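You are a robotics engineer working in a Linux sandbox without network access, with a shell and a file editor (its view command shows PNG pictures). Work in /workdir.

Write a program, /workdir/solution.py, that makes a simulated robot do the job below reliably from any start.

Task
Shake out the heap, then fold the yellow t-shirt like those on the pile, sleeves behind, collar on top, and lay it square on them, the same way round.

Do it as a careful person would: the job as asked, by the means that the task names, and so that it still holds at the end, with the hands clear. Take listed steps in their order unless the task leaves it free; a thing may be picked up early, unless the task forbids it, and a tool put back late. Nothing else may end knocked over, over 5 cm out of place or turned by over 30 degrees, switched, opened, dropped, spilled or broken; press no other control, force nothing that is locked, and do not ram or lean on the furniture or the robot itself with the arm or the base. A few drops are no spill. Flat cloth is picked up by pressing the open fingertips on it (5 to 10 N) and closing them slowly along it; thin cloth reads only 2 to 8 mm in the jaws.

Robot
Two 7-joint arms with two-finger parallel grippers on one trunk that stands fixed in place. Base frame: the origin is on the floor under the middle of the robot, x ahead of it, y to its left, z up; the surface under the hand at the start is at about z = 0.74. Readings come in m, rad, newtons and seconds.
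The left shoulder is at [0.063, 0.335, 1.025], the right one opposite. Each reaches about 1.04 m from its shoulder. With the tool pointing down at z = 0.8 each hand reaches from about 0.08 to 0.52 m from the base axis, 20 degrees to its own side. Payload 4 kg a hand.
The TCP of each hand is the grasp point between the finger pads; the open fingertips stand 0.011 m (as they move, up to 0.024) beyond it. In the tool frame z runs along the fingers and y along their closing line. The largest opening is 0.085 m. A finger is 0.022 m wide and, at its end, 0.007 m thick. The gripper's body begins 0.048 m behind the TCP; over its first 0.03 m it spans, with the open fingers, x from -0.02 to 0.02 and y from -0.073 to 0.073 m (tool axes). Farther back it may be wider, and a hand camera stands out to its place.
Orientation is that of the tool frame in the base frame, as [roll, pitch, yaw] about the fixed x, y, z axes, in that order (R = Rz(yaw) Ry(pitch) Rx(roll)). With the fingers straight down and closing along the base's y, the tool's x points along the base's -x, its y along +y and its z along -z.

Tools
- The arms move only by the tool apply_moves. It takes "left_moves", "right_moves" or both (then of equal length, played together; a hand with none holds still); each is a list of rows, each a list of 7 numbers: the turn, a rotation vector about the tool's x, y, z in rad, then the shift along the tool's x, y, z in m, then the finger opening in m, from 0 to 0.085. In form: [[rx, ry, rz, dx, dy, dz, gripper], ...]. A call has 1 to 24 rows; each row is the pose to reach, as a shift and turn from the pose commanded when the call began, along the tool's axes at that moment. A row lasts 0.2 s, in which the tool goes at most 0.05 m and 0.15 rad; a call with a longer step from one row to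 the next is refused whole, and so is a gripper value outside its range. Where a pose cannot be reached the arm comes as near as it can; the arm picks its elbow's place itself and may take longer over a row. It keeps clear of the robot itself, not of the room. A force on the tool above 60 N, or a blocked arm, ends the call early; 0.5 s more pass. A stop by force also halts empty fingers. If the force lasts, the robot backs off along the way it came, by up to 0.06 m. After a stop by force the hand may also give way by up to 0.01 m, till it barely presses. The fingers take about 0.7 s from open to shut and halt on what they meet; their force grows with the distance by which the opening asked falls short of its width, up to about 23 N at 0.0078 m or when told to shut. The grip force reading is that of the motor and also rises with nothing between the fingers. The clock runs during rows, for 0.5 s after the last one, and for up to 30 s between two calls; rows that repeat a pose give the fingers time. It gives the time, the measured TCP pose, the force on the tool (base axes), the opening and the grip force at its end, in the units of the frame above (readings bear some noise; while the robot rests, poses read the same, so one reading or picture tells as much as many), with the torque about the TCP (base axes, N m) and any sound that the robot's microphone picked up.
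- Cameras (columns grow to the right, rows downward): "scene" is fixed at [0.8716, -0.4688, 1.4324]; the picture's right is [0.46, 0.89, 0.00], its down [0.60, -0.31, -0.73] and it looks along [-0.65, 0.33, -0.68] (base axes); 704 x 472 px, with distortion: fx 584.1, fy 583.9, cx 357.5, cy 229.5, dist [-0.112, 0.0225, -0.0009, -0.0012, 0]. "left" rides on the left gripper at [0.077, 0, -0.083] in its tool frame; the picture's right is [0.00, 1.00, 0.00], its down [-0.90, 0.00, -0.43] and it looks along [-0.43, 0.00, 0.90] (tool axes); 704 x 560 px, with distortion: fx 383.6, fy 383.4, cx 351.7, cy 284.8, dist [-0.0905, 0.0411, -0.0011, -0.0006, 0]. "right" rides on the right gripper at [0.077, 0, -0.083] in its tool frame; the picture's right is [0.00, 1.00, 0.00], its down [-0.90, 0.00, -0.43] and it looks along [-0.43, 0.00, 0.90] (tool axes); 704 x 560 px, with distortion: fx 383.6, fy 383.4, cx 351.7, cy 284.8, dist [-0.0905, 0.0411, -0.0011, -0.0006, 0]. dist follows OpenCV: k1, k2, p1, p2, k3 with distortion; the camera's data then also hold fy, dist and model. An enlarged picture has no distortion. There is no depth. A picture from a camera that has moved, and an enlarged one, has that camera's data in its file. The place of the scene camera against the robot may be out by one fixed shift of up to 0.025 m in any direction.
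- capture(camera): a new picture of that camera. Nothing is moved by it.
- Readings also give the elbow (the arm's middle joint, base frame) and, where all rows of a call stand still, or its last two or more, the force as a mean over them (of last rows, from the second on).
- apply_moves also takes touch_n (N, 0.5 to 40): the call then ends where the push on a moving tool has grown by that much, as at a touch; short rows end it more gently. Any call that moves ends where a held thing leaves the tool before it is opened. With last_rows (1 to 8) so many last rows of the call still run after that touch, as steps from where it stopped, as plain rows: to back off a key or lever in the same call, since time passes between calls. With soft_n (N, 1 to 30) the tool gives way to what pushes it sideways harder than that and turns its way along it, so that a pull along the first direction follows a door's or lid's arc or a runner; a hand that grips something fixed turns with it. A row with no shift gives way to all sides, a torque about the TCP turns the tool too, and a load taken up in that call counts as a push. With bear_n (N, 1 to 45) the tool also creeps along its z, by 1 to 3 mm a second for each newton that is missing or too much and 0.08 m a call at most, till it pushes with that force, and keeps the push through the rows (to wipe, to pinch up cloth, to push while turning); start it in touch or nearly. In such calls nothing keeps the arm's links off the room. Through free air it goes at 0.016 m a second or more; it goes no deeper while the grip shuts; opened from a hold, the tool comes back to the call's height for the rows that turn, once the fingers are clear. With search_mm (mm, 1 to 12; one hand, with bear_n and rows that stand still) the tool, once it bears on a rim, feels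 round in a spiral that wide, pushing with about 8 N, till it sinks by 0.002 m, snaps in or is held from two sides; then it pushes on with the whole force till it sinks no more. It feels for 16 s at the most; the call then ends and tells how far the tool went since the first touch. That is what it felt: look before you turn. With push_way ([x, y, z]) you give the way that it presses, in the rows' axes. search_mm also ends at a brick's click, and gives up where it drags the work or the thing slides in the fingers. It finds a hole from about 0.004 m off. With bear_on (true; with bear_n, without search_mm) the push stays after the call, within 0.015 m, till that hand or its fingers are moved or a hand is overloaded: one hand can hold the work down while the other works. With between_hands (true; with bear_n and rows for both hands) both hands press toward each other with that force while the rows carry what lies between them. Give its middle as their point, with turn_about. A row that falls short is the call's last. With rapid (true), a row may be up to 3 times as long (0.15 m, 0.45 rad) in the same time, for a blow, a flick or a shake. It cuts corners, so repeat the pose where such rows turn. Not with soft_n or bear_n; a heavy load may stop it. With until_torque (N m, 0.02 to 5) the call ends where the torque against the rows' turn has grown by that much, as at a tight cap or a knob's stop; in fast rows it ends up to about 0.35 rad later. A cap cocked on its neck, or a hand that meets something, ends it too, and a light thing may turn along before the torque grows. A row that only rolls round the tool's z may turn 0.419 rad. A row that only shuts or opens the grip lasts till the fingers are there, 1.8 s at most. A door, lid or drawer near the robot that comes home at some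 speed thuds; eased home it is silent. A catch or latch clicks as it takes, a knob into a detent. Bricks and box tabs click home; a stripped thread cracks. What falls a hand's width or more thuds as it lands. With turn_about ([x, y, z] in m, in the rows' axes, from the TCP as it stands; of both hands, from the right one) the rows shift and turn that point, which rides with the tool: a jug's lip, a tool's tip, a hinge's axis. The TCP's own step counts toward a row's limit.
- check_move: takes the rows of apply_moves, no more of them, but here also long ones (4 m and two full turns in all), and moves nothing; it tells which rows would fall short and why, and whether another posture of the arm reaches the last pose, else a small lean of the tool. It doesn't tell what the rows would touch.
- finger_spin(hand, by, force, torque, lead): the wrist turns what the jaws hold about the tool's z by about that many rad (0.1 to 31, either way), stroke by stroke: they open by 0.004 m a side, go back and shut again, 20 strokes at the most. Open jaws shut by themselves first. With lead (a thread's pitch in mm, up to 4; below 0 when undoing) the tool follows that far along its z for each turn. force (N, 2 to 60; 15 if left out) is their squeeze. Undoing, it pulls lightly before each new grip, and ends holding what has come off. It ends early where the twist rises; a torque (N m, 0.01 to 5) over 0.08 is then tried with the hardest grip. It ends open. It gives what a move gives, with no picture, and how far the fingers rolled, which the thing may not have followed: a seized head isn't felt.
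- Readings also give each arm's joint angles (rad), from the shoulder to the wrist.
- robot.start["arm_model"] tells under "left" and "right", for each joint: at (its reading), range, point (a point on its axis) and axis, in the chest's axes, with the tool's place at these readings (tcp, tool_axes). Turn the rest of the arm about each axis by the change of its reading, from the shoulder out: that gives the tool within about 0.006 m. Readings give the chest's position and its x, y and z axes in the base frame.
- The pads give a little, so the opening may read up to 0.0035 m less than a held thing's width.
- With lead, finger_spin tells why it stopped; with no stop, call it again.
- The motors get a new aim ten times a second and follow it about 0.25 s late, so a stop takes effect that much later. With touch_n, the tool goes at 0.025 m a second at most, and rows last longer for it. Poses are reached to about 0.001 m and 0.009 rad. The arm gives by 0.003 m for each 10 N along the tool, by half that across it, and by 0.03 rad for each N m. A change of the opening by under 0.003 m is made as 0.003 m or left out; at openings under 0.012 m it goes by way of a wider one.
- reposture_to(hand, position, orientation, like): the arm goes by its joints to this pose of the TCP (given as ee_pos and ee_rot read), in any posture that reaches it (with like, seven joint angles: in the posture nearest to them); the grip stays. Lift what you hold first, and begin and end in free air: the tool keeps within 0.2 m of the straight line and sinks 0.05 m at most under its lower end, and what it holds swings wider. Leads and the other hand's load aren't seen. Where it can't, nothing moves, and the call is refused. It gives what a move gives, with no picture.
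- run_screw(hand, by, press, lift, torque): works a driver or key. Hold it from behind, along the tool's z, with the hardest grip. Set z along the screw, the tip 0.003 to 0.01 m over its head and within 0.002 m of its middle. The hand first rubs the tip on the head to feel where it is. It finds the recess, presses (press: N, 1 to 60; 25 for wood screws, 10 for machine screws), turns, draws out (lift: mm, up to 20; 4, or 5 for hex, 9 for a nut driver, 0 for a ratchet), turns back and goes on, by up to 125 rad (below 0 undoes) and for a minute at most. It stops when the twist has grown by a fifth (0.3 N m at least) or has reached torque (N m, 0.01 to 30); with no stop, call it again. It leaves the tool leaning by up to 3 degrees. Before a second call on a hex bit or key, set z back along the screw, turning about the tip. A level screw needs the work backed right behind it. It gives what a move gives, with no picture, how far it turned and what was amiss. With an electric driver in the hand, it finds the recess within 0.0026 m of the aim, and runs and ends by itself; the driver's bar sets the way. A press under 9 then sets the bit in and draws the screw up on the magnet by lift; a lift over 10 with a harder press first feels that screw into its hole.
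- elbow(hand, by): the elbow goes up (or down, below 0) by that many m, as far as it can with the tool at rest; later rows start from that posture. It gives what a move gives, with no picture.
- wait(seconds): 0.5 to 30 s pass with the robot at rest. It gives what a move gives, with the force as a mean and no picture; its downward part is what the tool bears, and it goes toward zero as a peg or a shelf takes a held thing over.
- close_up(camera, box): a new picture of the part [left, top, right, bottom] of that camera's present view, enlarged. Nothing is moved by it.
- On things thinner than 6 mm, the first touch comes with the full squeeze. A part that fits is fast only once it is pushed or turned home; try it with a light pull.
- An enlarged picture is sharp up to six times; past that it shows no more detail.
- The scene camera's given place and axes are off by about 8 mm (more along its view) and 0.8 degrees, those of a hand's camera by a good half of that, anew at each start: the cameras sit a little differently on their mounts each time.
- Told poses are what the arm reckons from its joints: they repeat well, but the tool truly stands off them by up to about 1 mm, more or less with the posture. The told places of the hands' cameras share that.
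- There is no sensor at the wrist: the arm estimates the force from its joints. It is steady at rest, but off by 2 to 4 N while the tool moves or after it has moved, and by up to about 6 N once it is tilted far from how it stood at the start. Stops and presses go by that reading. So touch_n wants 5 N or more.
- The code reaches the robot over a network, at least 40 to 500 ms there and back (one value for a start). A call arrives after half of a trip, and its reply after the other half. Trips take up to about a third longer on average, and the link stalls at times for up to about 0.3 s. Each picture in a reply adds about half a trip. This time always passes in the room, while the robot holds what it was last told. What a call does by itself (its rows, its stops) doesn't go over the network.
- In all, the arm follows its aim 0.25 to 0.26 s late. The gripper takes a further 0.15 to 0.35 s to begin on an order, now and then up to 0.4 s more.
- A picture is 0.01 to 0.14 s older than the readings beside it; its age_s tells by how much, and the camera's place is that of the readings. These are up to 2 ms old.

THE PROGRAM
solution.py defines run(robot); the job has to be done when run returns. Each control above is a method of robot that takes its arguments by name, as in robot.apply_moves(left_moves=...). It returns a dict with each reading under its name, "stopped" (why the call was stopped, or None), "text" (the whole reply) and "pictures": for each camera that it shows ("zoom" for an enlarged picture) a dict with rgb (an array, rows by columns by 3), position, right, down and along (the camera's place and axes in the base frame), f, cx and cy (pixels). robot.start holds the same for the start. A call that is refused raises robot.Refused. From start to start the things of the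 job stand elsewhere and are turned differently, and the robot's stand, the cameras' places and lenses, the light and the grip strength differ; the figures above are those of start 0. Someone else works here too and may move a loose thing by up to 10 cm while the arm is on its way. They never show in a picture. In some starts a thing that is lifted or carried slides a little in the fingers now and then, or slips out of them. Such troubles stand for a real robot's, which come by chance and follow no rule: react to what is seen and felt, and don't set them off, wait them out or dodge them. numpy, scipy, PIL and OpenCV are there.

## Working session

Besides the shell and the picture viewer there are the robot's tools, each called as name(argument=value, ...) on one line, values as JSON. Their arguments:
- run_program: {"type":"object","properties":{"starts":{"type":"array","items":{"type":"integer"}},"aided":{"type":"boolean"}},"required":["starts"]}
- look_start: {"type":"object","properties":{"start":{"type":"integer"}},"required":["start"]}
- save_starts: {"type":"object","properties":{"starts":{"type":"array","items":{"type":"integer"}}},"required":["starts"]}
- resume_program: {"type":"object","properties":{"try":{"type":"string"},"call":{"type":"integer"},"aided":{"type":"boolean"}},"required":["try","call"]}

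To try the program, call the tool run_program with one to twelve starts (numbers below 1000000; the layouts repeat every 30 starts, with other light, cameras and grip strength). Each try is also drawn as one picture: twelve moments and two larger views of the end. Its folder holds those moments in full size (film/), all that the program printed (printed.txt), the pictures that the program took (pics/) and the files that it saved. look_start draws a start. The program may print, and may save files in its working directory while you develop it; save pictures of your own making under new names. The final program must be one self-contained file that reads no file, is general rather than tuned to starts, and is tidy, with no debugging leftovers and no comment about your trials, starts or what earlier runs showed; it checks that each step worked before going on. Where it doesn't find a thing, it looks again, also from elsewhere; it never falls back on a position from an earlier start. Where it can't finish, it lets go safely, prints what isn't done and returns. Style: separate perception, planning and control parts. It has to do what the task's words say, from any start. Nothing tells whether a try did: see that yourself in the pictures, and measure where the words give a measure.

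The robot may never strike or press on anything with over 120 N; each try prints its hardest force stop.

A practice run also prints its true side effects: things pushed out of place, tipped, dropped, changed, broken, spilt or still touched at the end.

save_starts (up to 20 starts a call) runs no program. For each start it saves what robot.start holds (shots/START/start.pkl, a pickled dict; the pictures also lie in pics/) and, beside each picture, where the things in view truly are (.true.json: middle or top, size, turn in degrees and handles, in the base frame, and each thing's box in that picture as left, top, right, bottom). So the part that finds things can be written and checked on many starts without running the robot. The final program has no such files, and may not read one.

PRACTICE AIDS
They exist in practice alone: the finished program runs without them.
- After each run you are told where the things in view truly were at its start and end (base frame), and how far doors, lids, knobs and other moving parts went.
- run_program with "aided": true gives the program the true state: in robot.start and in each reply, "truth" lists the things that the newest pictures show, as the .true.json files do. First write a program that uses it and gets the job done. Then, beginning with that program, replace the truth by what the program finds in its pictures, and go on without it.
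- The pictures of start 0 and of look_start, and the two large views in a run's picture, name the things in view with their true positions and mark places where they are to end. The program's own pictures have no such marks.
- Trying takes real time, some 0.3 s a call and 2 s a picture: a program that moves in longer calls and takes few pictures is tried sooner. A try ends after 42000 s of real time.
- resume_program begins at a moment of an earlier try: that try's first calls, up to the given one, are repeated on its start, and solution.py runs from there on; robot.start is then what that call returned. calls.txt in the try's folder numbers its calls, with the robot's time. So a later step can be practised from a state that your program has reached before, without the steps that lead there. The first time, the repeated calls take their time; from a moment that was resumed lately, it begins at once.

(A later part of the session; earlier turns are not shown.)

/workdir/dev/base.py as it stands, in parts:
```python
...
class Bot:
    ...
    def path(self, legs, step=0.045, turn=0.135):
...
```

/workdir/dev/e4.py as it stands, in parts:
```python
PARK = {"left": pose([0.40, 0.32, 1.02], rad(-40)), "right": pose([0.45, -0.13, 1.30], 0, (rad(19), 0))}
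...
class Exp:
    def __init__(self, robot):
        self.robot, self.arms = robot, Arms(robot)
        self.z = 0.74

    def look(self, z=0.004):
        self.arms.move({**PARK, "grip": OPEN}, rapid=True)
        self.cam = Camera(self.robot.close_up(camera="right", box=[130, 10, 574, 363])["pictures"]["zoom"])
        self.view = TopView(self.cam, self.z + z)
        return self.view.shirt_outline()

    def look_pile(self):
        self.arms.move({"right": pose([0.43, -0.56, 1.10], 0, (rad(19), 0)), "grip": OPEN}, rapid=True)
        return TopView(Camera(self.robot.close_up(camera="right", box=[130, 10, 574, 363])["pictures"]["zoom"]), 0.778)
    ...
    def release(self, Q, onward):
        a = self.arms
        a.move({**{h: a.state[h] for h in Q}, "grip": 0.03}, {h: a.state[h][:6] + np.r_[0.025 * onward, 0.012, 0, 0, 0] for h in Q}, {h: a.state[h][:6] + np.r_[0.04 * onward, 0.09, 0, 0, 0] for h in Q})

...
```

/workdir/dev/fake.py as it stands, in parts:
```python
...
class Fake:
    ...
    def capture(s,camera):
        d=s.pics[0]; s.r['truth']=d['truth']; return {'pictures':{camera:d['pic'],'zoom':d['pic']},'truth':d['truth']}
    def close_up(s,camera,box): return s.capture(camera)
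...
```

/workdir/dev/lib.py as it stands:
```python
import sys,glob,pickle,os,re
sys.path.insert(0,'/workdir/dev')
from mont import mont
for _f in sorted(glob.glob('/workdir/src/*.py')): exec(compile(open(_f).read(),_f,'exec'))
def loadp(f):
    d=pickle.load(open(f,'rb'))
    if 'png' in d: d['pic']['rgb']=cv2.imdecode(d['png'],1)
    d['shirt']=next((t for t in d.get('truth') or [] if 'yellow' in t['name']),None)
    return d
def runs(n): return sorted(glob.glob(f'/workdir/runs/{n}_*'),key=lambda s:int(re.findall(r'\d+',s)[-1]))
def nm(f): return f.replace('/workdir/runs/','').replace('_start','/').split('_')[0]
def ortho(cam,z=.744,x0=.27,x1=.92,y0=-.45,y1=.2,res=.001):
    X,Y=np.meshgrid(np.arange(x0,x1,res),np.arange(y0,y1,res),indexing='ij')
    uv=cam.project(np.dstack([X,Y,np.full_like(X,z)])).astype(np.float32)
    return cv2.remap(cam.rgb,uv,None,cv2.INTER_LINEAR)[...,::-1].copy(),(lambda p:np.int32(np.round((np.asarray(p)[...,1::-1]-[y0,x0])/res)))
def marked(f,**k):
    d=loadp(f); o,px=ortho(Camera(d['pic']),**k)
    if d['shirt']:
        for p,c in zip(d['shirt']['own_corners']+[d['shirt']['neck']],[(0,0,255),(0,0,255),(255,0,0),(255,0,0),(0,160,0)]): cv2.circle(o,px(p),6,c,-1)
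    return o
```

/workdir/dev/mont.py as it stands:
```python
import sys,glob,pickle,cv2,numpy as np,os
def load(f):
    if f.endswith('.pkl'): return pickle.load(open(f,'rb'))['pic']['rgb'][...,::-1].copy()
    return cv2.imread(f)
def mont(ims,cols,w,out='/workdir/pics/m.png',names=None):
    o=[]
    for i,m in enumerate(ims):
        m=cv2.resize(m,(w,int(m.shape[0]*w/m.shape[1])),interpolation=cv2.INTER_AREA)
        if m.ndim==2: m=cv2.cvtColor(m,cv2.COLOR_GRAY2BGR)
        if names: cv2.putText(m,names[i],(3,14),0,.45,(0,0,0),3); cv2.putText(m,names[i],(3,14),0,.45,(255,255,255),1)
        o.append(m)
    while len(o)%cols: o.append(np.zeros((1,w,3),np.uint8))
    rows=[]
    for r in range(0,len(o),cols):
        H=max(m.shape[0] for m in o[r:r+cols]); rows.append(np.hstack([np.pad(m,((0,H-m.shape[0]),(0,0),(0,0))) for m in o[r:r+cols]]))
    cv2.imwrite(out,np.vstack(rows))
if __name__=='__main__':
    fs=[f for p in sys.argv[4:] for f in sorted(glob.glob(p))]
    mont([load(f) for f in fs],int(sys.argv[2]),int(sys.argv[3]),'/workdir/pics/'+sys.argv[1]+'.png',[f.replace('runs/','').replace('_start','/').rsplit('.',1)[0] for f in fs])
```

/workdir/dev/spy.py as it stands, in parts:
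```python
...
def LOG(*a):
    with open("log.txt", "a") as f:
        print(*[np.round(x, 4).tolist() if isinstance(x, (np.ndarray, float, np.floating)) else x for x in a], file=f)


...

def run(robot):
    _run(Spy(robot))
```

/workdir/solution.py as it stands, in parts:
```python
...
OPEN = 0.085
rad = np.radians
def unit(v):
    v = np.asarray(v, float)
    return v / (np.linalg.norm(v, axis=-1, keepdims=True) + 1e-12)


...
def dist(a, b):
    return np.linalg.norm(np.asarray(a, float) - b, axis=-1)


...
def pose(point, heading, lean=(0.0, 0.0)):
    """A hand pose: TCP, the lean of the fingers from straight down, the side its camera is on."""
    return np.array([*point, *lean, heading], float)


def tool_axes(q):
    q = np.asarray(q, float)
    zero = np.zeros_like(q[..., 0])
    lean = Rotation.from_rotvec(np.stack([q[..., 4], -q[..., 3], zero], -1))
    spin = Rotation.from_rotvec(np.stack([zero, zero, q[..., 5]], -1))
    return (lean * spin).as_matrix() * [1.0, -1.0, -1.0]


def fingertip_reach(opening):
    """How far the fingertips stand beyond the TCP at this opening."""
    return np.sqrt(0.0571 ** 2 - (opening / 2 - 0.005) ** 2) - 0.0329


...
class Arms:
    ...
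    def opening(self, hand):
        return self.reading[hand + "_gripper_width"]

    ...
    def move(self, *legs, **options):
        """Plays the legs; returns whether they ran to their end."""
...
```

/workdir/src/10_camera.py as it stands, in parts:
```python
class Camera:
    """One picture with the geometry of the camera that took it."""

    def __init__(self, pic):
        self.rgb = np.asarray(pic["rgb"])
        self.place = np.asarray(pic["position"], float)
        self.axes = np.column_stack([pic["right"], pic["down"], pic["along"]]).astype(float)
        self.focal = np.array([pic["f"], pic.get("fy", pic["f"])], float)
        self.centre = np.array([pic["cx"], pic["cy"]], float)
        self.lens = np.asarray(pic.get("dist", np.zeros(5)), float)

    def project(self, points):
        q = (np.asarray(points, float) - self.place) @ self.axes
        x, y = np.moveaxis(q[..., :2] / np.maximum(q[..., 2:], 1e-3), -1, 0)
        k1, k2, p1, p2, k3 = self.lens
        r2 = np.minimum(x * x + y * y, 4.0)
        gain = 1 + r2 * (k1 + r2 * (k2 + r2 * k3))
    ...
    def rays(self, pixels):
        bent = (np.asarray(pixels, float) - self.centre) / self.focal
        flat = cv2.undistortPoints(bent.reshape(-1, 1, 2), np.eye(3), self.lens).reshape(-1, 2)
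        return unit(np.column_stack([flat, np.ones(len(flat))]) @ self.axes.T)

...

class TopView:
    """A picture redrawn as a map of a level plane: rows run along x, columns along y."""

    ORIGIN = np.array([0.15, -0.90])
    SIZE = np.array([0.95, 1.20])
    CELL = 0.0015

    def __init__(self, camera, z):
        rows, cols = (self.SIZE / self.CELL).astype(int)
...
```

View /workdir/pics/m.png

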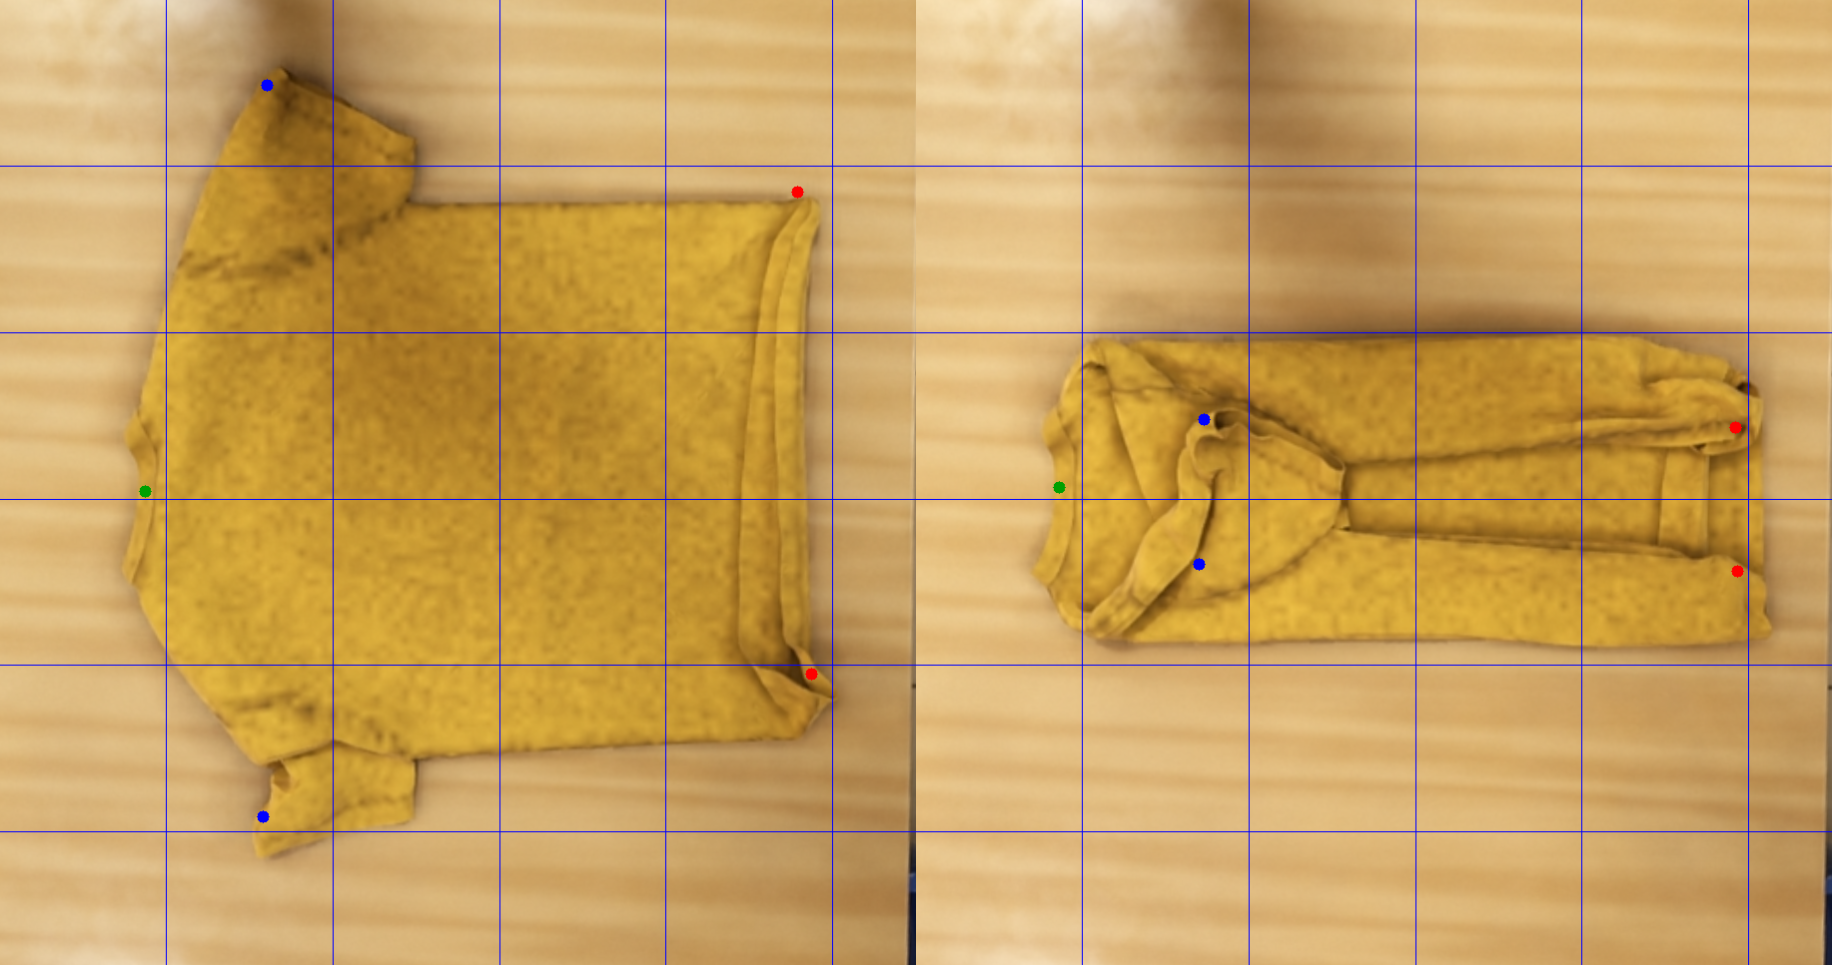

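```bash
cd /workdir; python3 - <<'E'
s=open('src/10_camera.py').read()
s=s.replace('''    """One picture with the geometry of the camera that took it."""

    def __init__(self, pic):
        self.rgb = np.asarray(pic["rgb"])
        self.place = np.asarray(pic["position"], float)
        self.axes = np.column_stack([pic["right"], pic["down"], pic["along"]]).astype(float)
        self.focal = np.array([pic["f"], pic.get("fy", pic["f"])], float)
''','''    """One picture with the geometry of its camera, set right by `mount`: turn, shift and focal gain."""

    def __init__(self, pic, mount=np.zeros(7)):
        told = np.column_stack([pic["right"], pic["down"], pic["along"]])
        self.rgb = np.asarray(pic["rgb"])
        self.place = pic["position"] + told @ mount[3:6]
        self.axes = told @ Rotation.from_rotvec(mount[:3]).as_matrix()
        self.focal = np.array([pic["f"], pic.get("fy", pic["f"])]) * (1 + mount[6])
''')
s=s.replace('''class TopView:''','''def fit_mount(pictures):
    """How a hand camera sits off its told place, from pictures of one still scene at several poses."""
    sift = cv2.SIFT_create(1500, contrastThreshold=0.012)
    features = [sift.detectAndCompute(cv2.cvtColor(pic["rgb"], cv2.COLOR_RGB2GRAY), None) for pic in pictures]
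    spread = np.array([0.008, 0.008, 0.008, 0.005, 0.005, 0.007, 0.005])

    def ray_gaps(mount, first, second, pixels):
        one, two = Camera(pictures[first], mount), Camera(pictures[second], mount)
        a, b, base = one.rays(pixels[:, 0]), two.rays(pixels[:, 1]), unit(two.place - one.place)
        across_a, across_b = np.cross(base, a), np.cross(base, b)
        return one.focal[0] * (across_a * b).sum(1) / np.hypot(dist(across_a, 0), dist(across_b, 0))

    pairs = []
    for first, second in itertools.combinations(range(len(pictures)), 2):
        (spots_a, codes_a), (spots_b, codes_b) = features[first], features[second]
        if min(len(spots_a), len(spots_b)) < 10:
            continue
        pixels = [(spots_a[best.queryIdx].pt, spots_b[best.trainIdx].pt)
                  for best, other in cv2.BFMatcher().knnMatch(codes_a, codes_b, k=2)
                  if best.distance < 0.75 * other.distance]
        if pixels:
            pairs.append((first, second, np.array(pixels)))

    mount = np.zeros(7)
    for width in (6.0, 2.0, 0.7):
        def residuals(scaled):
            gaps = [ray_gaps(scaled * spread, *pair) / width for pair in pairs]
            return np.concatenate([g / np.sqrt(1 + g * g) for g in gaps] + [scaled])

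        mount = least_squares(residuals, mount / spread).x * spread
    LOG("mount", mount, [int((np.abs(ray_gaps(mount, *p)) < 1).sum()) for p in pairs], [int((np.abs(ray_gaps(0 * mount, *p)) < 1).sum()) for p in pairs])
    return mount


class TopView:''')
open('src/10_camera.py','w').write(s)

s=open('dev/e4.py').read()
s=s[:s.index('def run(robot)')]
s=s.replace('''        self.z = 0.74
''','''        self.z = 0.74
        self.mount = np.zeros(7)

    def calibrate(self):
        pics = []
        for q in (pose([0.48, -0.30, 1.05], rad(-140)), pose([0.50, -0.42, 1.12], rad(-60), (0.1, 0)), pose([0.45, -0.3, 1.2], 0, (rad(19), 0)), pose([0.52, -0.20, 1.03], rad(100))):
            self.arms.move({"right": q, "left": PARK["left"], "grip": OPEN}, {"rows": 3}, rapid=True)
            pics.append(self.robot.capture(camera="right")["pictures"]["right"])
        self.mount = fit_mount(pics)
''').replace('["pictures"]["zoom"])','["pictures"]["zoom"], self.mount)').replace('"grip": OPEN}, rapid=True)','"grip": OPEN}, {"rows": 2}, rapid=True)')
open('dev/e4.py','w').write(s)
E
cat > dev/t.py <<'E'


def run(robot):
    robot.start = robot.wait(seconds=0.5)
    e = Exp(robot)
    e.calibrate()
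    a = e.arms
    trials = [(-0.13, 0.028, 0.034, 0.001, 1, 0), (-0.04, 0.028, 0.034, -0.001, 0, 0), (-0.22, 0.018, 0.03, -0.001, 1, 10),
              (-0.13, 0.018, 0.03, -0.001, -1, 0), (-0.04, 0.02, 0.03, -0.001, 1, 35), (-0.22, 0.035, 0.026, -0.001, 0, 0)]
    for y, tab, gap, h, bias, lean in trials:
        o = e.look()
        x = o[np.abs(o[:, 1] - y) < 0.005][:, 0].max()
        L = rad(lean)
        def at(w, z):
            q = pose([0, 0, 0], rad(-90), (-L, 0))
            ax = tool_axes(q)
            cx = x - tab + gap / 2 * np.cos(L) - bias * (gap - w) / 2 * np.cos(L)
            tip = np.array([cx, y, 0.74 + z + (w / 2 + 0.007) * np.sin(L)])
            q[:3] = tip - fingertip_reach(w) * ax[:, 2]
            return {"right": q}
        a.move({**at(gap, 0.1), "grip": gap}, rapid=True)
        a.move(at(gap, h + 0.02), {**at(gap, h), "rows": 2})
        box = [232, 270, 472, 460]
        robot.close_up(camera="right", box=box)
        a.move(*[{**at(gap * min(1, s + .15), h), "grip": gap * s} for s in (0.8, 0.6, 0.4, 0)], {**at(0.003, h), "rows": 2})
        robot.close_up(camera="right", box=box)
        q = at(0.003, 0.04); q["right"][0] -= 0.015
        a.move({**q, "rows": 2})
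        LOG("TRIAL", y, tab, gap, h, bias, lean, a.opening("right"))
        robot.close_up(camera="right", box=box)
        a.move({**at(0.003, 0.008), "rows": 2})
        e.release({"right": 0}, np.array([1.0, 0]))
    e.look()
E
cat > dev/mk.sh <<'E'
cd /workdir; cat src/*.py "$@" dev/spy.py > solution.py; python3 -m py_compile solution.py
E
sh dev/mk.sh dev/e4.py dev/t.py
```

```text
(no output)
```

resume_program(try="005_start10", call=46, aided=true)

```text
start 10: the program ran to its end; ended at 299 s after 77 calls; force stops 0; side effects: none; picture: runs/007_start10/film.png
truly, at the start (base frame, m): yellow t-shirt middle [0.477, -0.287, 0.767], its own corners (two of the hem, then the upper outer ends) [[0.48, -0.297, 0.741], [0.493, -0.24, 0.741], [0.503, -0.201, 0.742], [0.455, -0.376, 0.741]], the middle of its top edge [0.558, -0.216, 0.743], 24% lying open; folded blue t-shirt middle [0.453, -0.568, 0.771], turned -76.0 degrees; folded red t-shirt middle [0.464, -0.565, 0.75], turned -78.0 degrees
truly, at the end (base frame, m): yellow t-shirt middle [0.501, -0.123, 0.746], its own corners (two of the hem, then the upper outer ends) [[0.707, -0.263, 0.742], [0.702, 0.014, 0.751], [0.406, 0.103, 0.758], [0.401, -0.357, 0.75]], the middle of its top edge [0.474, -0.125, 0.746], 74% lying open
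```

```bash
cd /workdir; cat > dev/show.py <<'E'
import sys; sys.path.insert(0,'/workdir/dev')
from lib import *
r=sorted(glob.glob('/workdir/runs/*'))[-1] if sys.argv[1]=='last' else glob.glob(f'/workdir/runs/{sys.argv[1]}')[0]
fs=sorted(glob.glob(r+'/s*.pkl'))
if len(sys.argv)>4: fs=eval('fs'+sys.argv[4])
mont([loadp(f)['pic']['rgb'][...,::-1].copy() for f in fs],int(sys.argv[2]),int(sys.argv[3]),names=[nm(f) for f in fs])
E
R=$(ls -d runs/* | tail -1); grep -e mount -e TRIAL $R/log.txt; grep 'rows=6 r' $R/log.txt | cut -c1-120; python3 dev/show.py last 4 400 '[4:28]'
```

```text
mount [0.0034, 0.0007, -0.0132, 0.0012, 0.0022, 0.0109, -0.0047] [108, 135, 59, 236, 132, 197] [33, 81, 17, 235, 2, 22]
TRIAL -0.13 0.028 0.034 0.001 1 0 0.0024
TRIAL -0.04 0.028 0.034 -0.001 0 0 0.0031
TRIAL -0.22 0.018 0.03 -0.001 1 10 0.0019
TRIAL -0.13 0.018 0.03 -0.001 -1 0 0.0019
TRIAL -0.04 0.02 0.03 -0.001 1 35 0.0
TRIAL -0.22 0.035 0.026 -0.001 0 0 0.0029
#15 apply_moves run t=184.2 real=49 rows=6 r[0.6549, -0.1297, 0.7661] F[2.5, -0.3, 6.4] w0.0024 
#26 apply_moves run t=208.3 real=186 rows=6 r[0.6613, -0.0391, 0.7664] F[-1.7, 0.3, 12.9] w0.0041 
#37 apply_moves run t=227.2 real=283 rows=6 r[0.671, -0.2201, 0.7656] F[1.6, -0.9, 4.8] w0.0031 
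#48 apply_moves run t=246.9 real=373 rows=6 r[0.6898, -0.1294, 0.766] F[-3.0, -0.2, 10.7] w0.0019 
#56 apply_moves run t=260.3 real=423 rows=6 r[0.5921, -0.0795, 1.0595] F[0.9, 0.1, 0.6] w0.0485 SHORT 0.222 [0.382, 0.94
#61 apply_moves run t=266.9 real=430 rows=6 r[0.6061, -0.074, 1.0095] F[0.4, 0.8, -0.1] w0.0 SHORT 0.220 [0.377, 1.072, 
#63 apply_moves run t=269.0 real=432 rows=6 r[0.6088, -0.0738, 0.9995] F[0.9, 1.1, 0.5] w0.0 SHORT 0.245 [0.372, 1.091, 
#70 apply_moves run t=288.1 real=514 rows=6 r[0.676, -0.2196, 0.7662] F[-0.4, -1.3, 7.6] w0.0029 
```

View /workdir/pics/m.png

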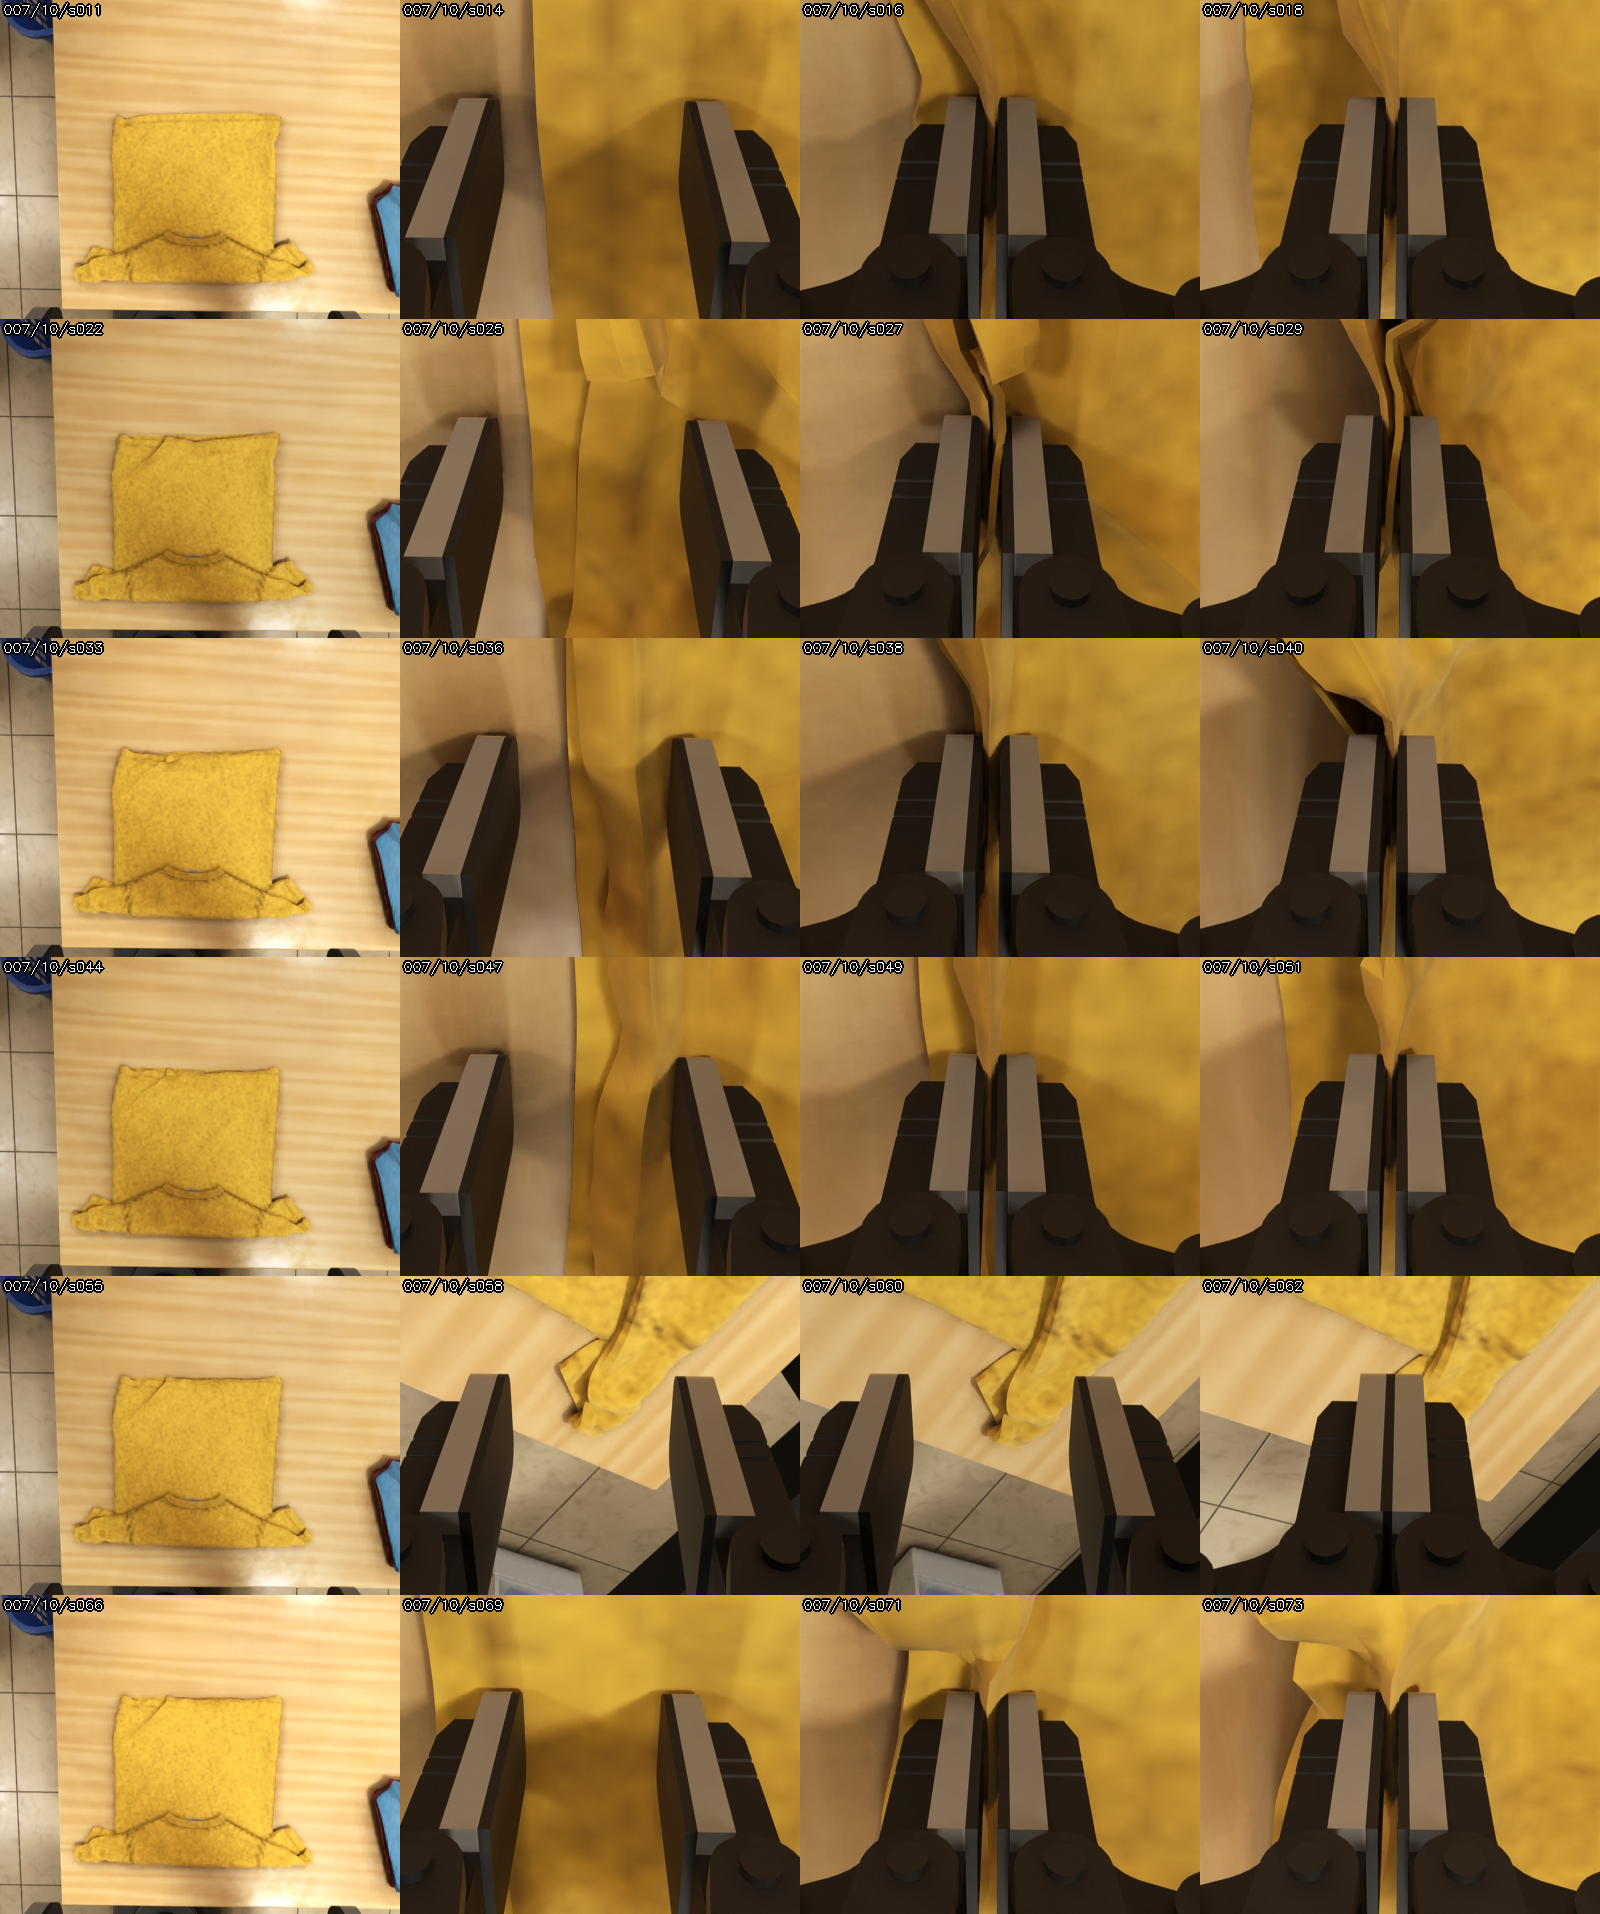

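```bash
cd /workdir && ls . src dev runs && cat src/00_head.py src/10_camera.py src/15_things.py
```

```text
.:
__pycache__
dev
pics
runs
shots
solution.py
src
start0

dev:
base.py
e1.py
e2.py
e3.py
e4.py
fake.py
lib.py
mk.sh
mont.py
show.py
spy.py
starts.py
t.py

runs:
002_start1
003_start0
004_start0
004_start1
004_start13
004_start2
004_start7
004_start9
005_start0
005_start1
005_start10
005_start12
005_start13
005_start16
005_start2
005_start3
005_start4
005_start5
005_start7
005_start9
006_start10
007_start10

src:
00_head.py
10_camera.py
15_things.py
30_arms.py
50_motion.py
import itertools

import cv2
import numpy as np
from scipy import ndimage
from scipy.optimize import least_squares
from scipy.spatial.transform import Rotation

HANDS = ("left", "right")
SIDE = {"left": 1.0, "right": -1.0}
OPEN = 0.085
rad = np.radians


def unit(v):
    v = np.asarray(v, float)
    return v / (np.linalg.norm(v, axis=-1, keepdims=True) + 1e-12)


def way(angle):
    return np.array([np.cos(angle), np.sin(angle)])


def angle_of(v):
    return np.arctan2(v[..., 1], v[..., 0])


def wrap(angle):
    return (angle + np.pi) % (2 * np.pi) - np.pi


def normal(v):
    """v turned a quarter turn anticlockwise."""
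    return np.array([-v[1], v[0]])


def dist(a, b):
    return np.linalg.norm(np.asarray(a, float) - b, axis=-1)


class Camera:
    """One picture with the geometry of its camera, set right by `mount`: turn, shift and focal gain."""

    def __init__(self, pic, mount=np.zeros(7)):
        told = np.column_stack([pic["right"], pic["down"], pic["along"]])
        self.rgb = np.asarray(pic["rgb"])
        self.place = pic["position"] + told @ mount[3:6]
        self.axes = told @ Rotation.from_rotvec(mount[:3]).as_matrix()
        self.focal = np.array([pic["f"], pic.get("fy", pic["f"])]) * (1 + mount[6])
        self.centre = np.array([pic["cx"], pic["cy"]], float)
        self.lens = np.asarray(pic.get("dist", np.zeros(5)), float)

    def project(self, points):
        q = (np.asarray(points, float) - self.place) @ self.axes
        x, y = np.moveaxis(q[..., :2] / np.maximum(q[..., 2:], 1e-3), -1, 0)
        k1, k2, p1, p2, k3 = self.lens
        r2 = np.minimum(x * x + y * y, 4.0)
        gain = 1 + r2 * (k1 + r2 * (k2 + r2 * k3))
        bent = [x * gain + 2 * p1 * x * y + p2 * (r2 + 2 * x * x),
                y * gain + 2 * p2 * x * y + p1 * (r2 + 2 * y * y)]
        return np.stack(bent, -1) * self.focal + self.centre

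    def rays(self, pixels):
        bent = (np.asarray(pixels, float) - self.centre) / self.focal
        flat = cv2.undistortPoints(bent.reshape(-1, 1, 2), np.eye(3), self.lens).reshape(-1, 2)
        return unit(np.column_stack([flat, np.ones(len(flat))]) @ self.axes.T)

    def on_plane(self, pixels, z):
        rays = self.rays(pixels)
        return self.place[:2] + rays[:, :2] * (z - self.place[2]) / rays[:, 2:]


def fit_mount(pictures):
    """How a hand camera sits off its told place, from pictures of one still scene at several poses."""
    sift = cv2.SIFT_create(1500, contrastThreshold=0.012)
    features = [sift.detectAndCompute(cv2.cvtColor(pic["rgb"], cv2.COLOR_RGB2GRAY), None) for pic in pictures]
    spread = np.array([0.008, 0.008, 0.008, 0.005, 0.005, 0.007, 0.005])

    def ray_gaps(mount, first, second, pixels):
        one, two = Camera(pictures[first], mount), Camera(pictures[second], mount)
        a, b, base = one.rays(pixels[:, 0]), two.rays(pixels[:, 1]), unit(two.place - one.place)
        across_a, across_b = np.cross(base, a), np.cross(base, b)
        return one.focal[0] * (across_a * b).sum(1) / np.hypot(dist(across_a, 0), dist(across_b, 0))

    pairs = []
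    for first, second in itertools.combinations(range(len(pictures)), 2):
        (spots_a, codes_a), (spots_b, codes_b) = features[first], features[second]
        if min(len(spots_a), len(spots_b)) < 10:
            continue
        pixels = [(spots_a[best.queryIdx].pt, spots_b[best.trainIdx].pt)
                  for best, other in cv2.BFMatcher().knnMatch(codes_a, codes_b, k=2)
                  if best.distance < 0.75 * other.distance]
        if pixels:
            pairs.append((first, second, np.array(pixels)))

    mount = np.zeros(7)
    for width in (6.0, 2.0, 0.7):
        def residuals(scaled):
            gaps = [ray_gaps(scaled * spread, *pair) / width for pair in pairs]
            return np.concatenate([g / np.sqrt(1 + g * g) for g in gaps] + [scaled])

        mount = least_squares(residuals, mount / spread).x * spread
    LOG("mount", mount, [int((np.abs(ray_gaps(mount, *p)) < 1).sum()) for p in pairs], [int((np.abs(ray_gaps(0 * mount, *p)) < 1).sum()) for p in pairs])
    return mount


class TopView:
    """A picture redrawn as a map of a level plane: rows run along x, columns along y."""

    ORIGIN = np.array([0.15, -0.90])
    SIZE = np.array([0.95, 1.20])
    CELL = 0.0015

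    def __init__(self, camera, z):
        rows, cols = (self.SIZE / self.CELL).astype(int)
        self.xy = self.ORIGIN + self.CELL * np.moveaxis(np.mgrid[:rows, :cols], 0, -1)
        uv = camera.project(np.dstack([self.xy, np.full((rows, cols), z)])).astype(np.float32)
        self.rgb = cv2.remap(camera.rgb, uv, None, cv2.INTER_LINEAR)
        self.seen = ((uv > 1) & (uv < np.array(camera.rgb.shape[1::-1]) - 2)).all(-1)
        red, green, blue = np.moveaxis(np.log(cv2.GaussianBlur(np.float32(self.rgb), (0, 0), 0.8) + 6), -1, 0)
        lit = self.seen & (green > np.log(35))
        self.warm = lit & (red - blue > 0.25)
        self.blue = lit & (blue - red > 0.25)
        self.yellowness = np.where(self.warm, 2 * green - red - blue, 0)

    def to_xy(self, cells):
        """(column, row) as OpenCV gives them to base x, y."""
        return self.ORIGIN + self.CELL * np.asarray(cells, float)[..., ::-1]

    def to_cells(self, xy):
        return ((np.asarray(xy) - self.ORIGIN) / self.CELL)[..., ::-1]

    def largest(self, mask):
        """Outline, in base x, y, of the largest patch of a mask; None if there is none."""
        mask = cv2.morphologyEx(np.uint8(mask), cv2.MORPH_OPEN, np.ones((3, 3)))
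        mask = cv2.morphologyEx(mask, cv2.MORPH_CLOSE, np.ones((3, 3)))
        outlines, _ = cv2.findContours(mask, cv2.RETR_EXTERNAL, cv2.CHAIN_APPROX_NONE)
        best = max(outlines, key=cv2.contourArea, default=None)
        if best is None or cv2.contourArea(best) * self.CELL ** 2 < 0.004:
            return None
        return self.to_xy(best[:, 0])

    def shirt_outline(self):
        wood = np.median(self.yellowness[self.warm])
        return self.largest(self.yellowness > wood + 0.22)


class Frame:
    """A shirt's own axes on the table: v runs towards the collar, u across."""

    def __init__(self, origin, angle):
        self.origin = np.asarray(origin, float)
        self.angle = angle
        self.v = way(angle)
        self.u = -normal(self.v)

    def to_table(self, uv):
        return self.origin + np.asarray(uv, float) @ [self.u, self.v]

    def to_own(self, xy):
        return (np.asarray(xy, float) - self.origin) @ np.transpose([self.u, self.v])


class Box(Frame):
    """The rectangle round a folded shirt, with its origin in the middle."""

    def __init__(self, outline, angle):
        super().__init__((0, 0), angle)
        own = self.to_own(outline)
        self.origin = self.to_table((own.min(0) + own.max(0)) / 2)
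        self.width, self.length = np.ptp(own, axis=0)
        self.outline = outline


def edge_angle(outline):
    """The direction, up to quarter turns, that most of an outline's edges follow."""
    chords = angle_of(np.roll(outline, -20, 0) - np.roll(outline, 20, 0))
    angle = np.angle(np.exp(4j * chords).sum()) / 4
    for _ in range(3):
        off = wrap(4 * (chords - angle)) / 4
        angle += np.average(off, weights=np.exp(-(off / rad(8)) ** 2) + 1e-9)
    return angle


def find_pile(view):
    """The top shirt of the pile. Its collar is at the end that fills its rectangle less."""
    outline = view.largest(view.blue & (view.xy[..., 1] < 0.1))
    if outline is None:
        return None
    boxes = [Box(outline, edge_angle(outline) + k * np.pi / 2) for k in range(4)]

    def hollow(box):
        u, v = box.to_own(outline).T
        return box.length / 2 - v[(v > 0) & (np.abs(u) < 0.42 * box.width)].mean()

    return max((box for box in boxes if box.length >= box.width), key=hollow)
```

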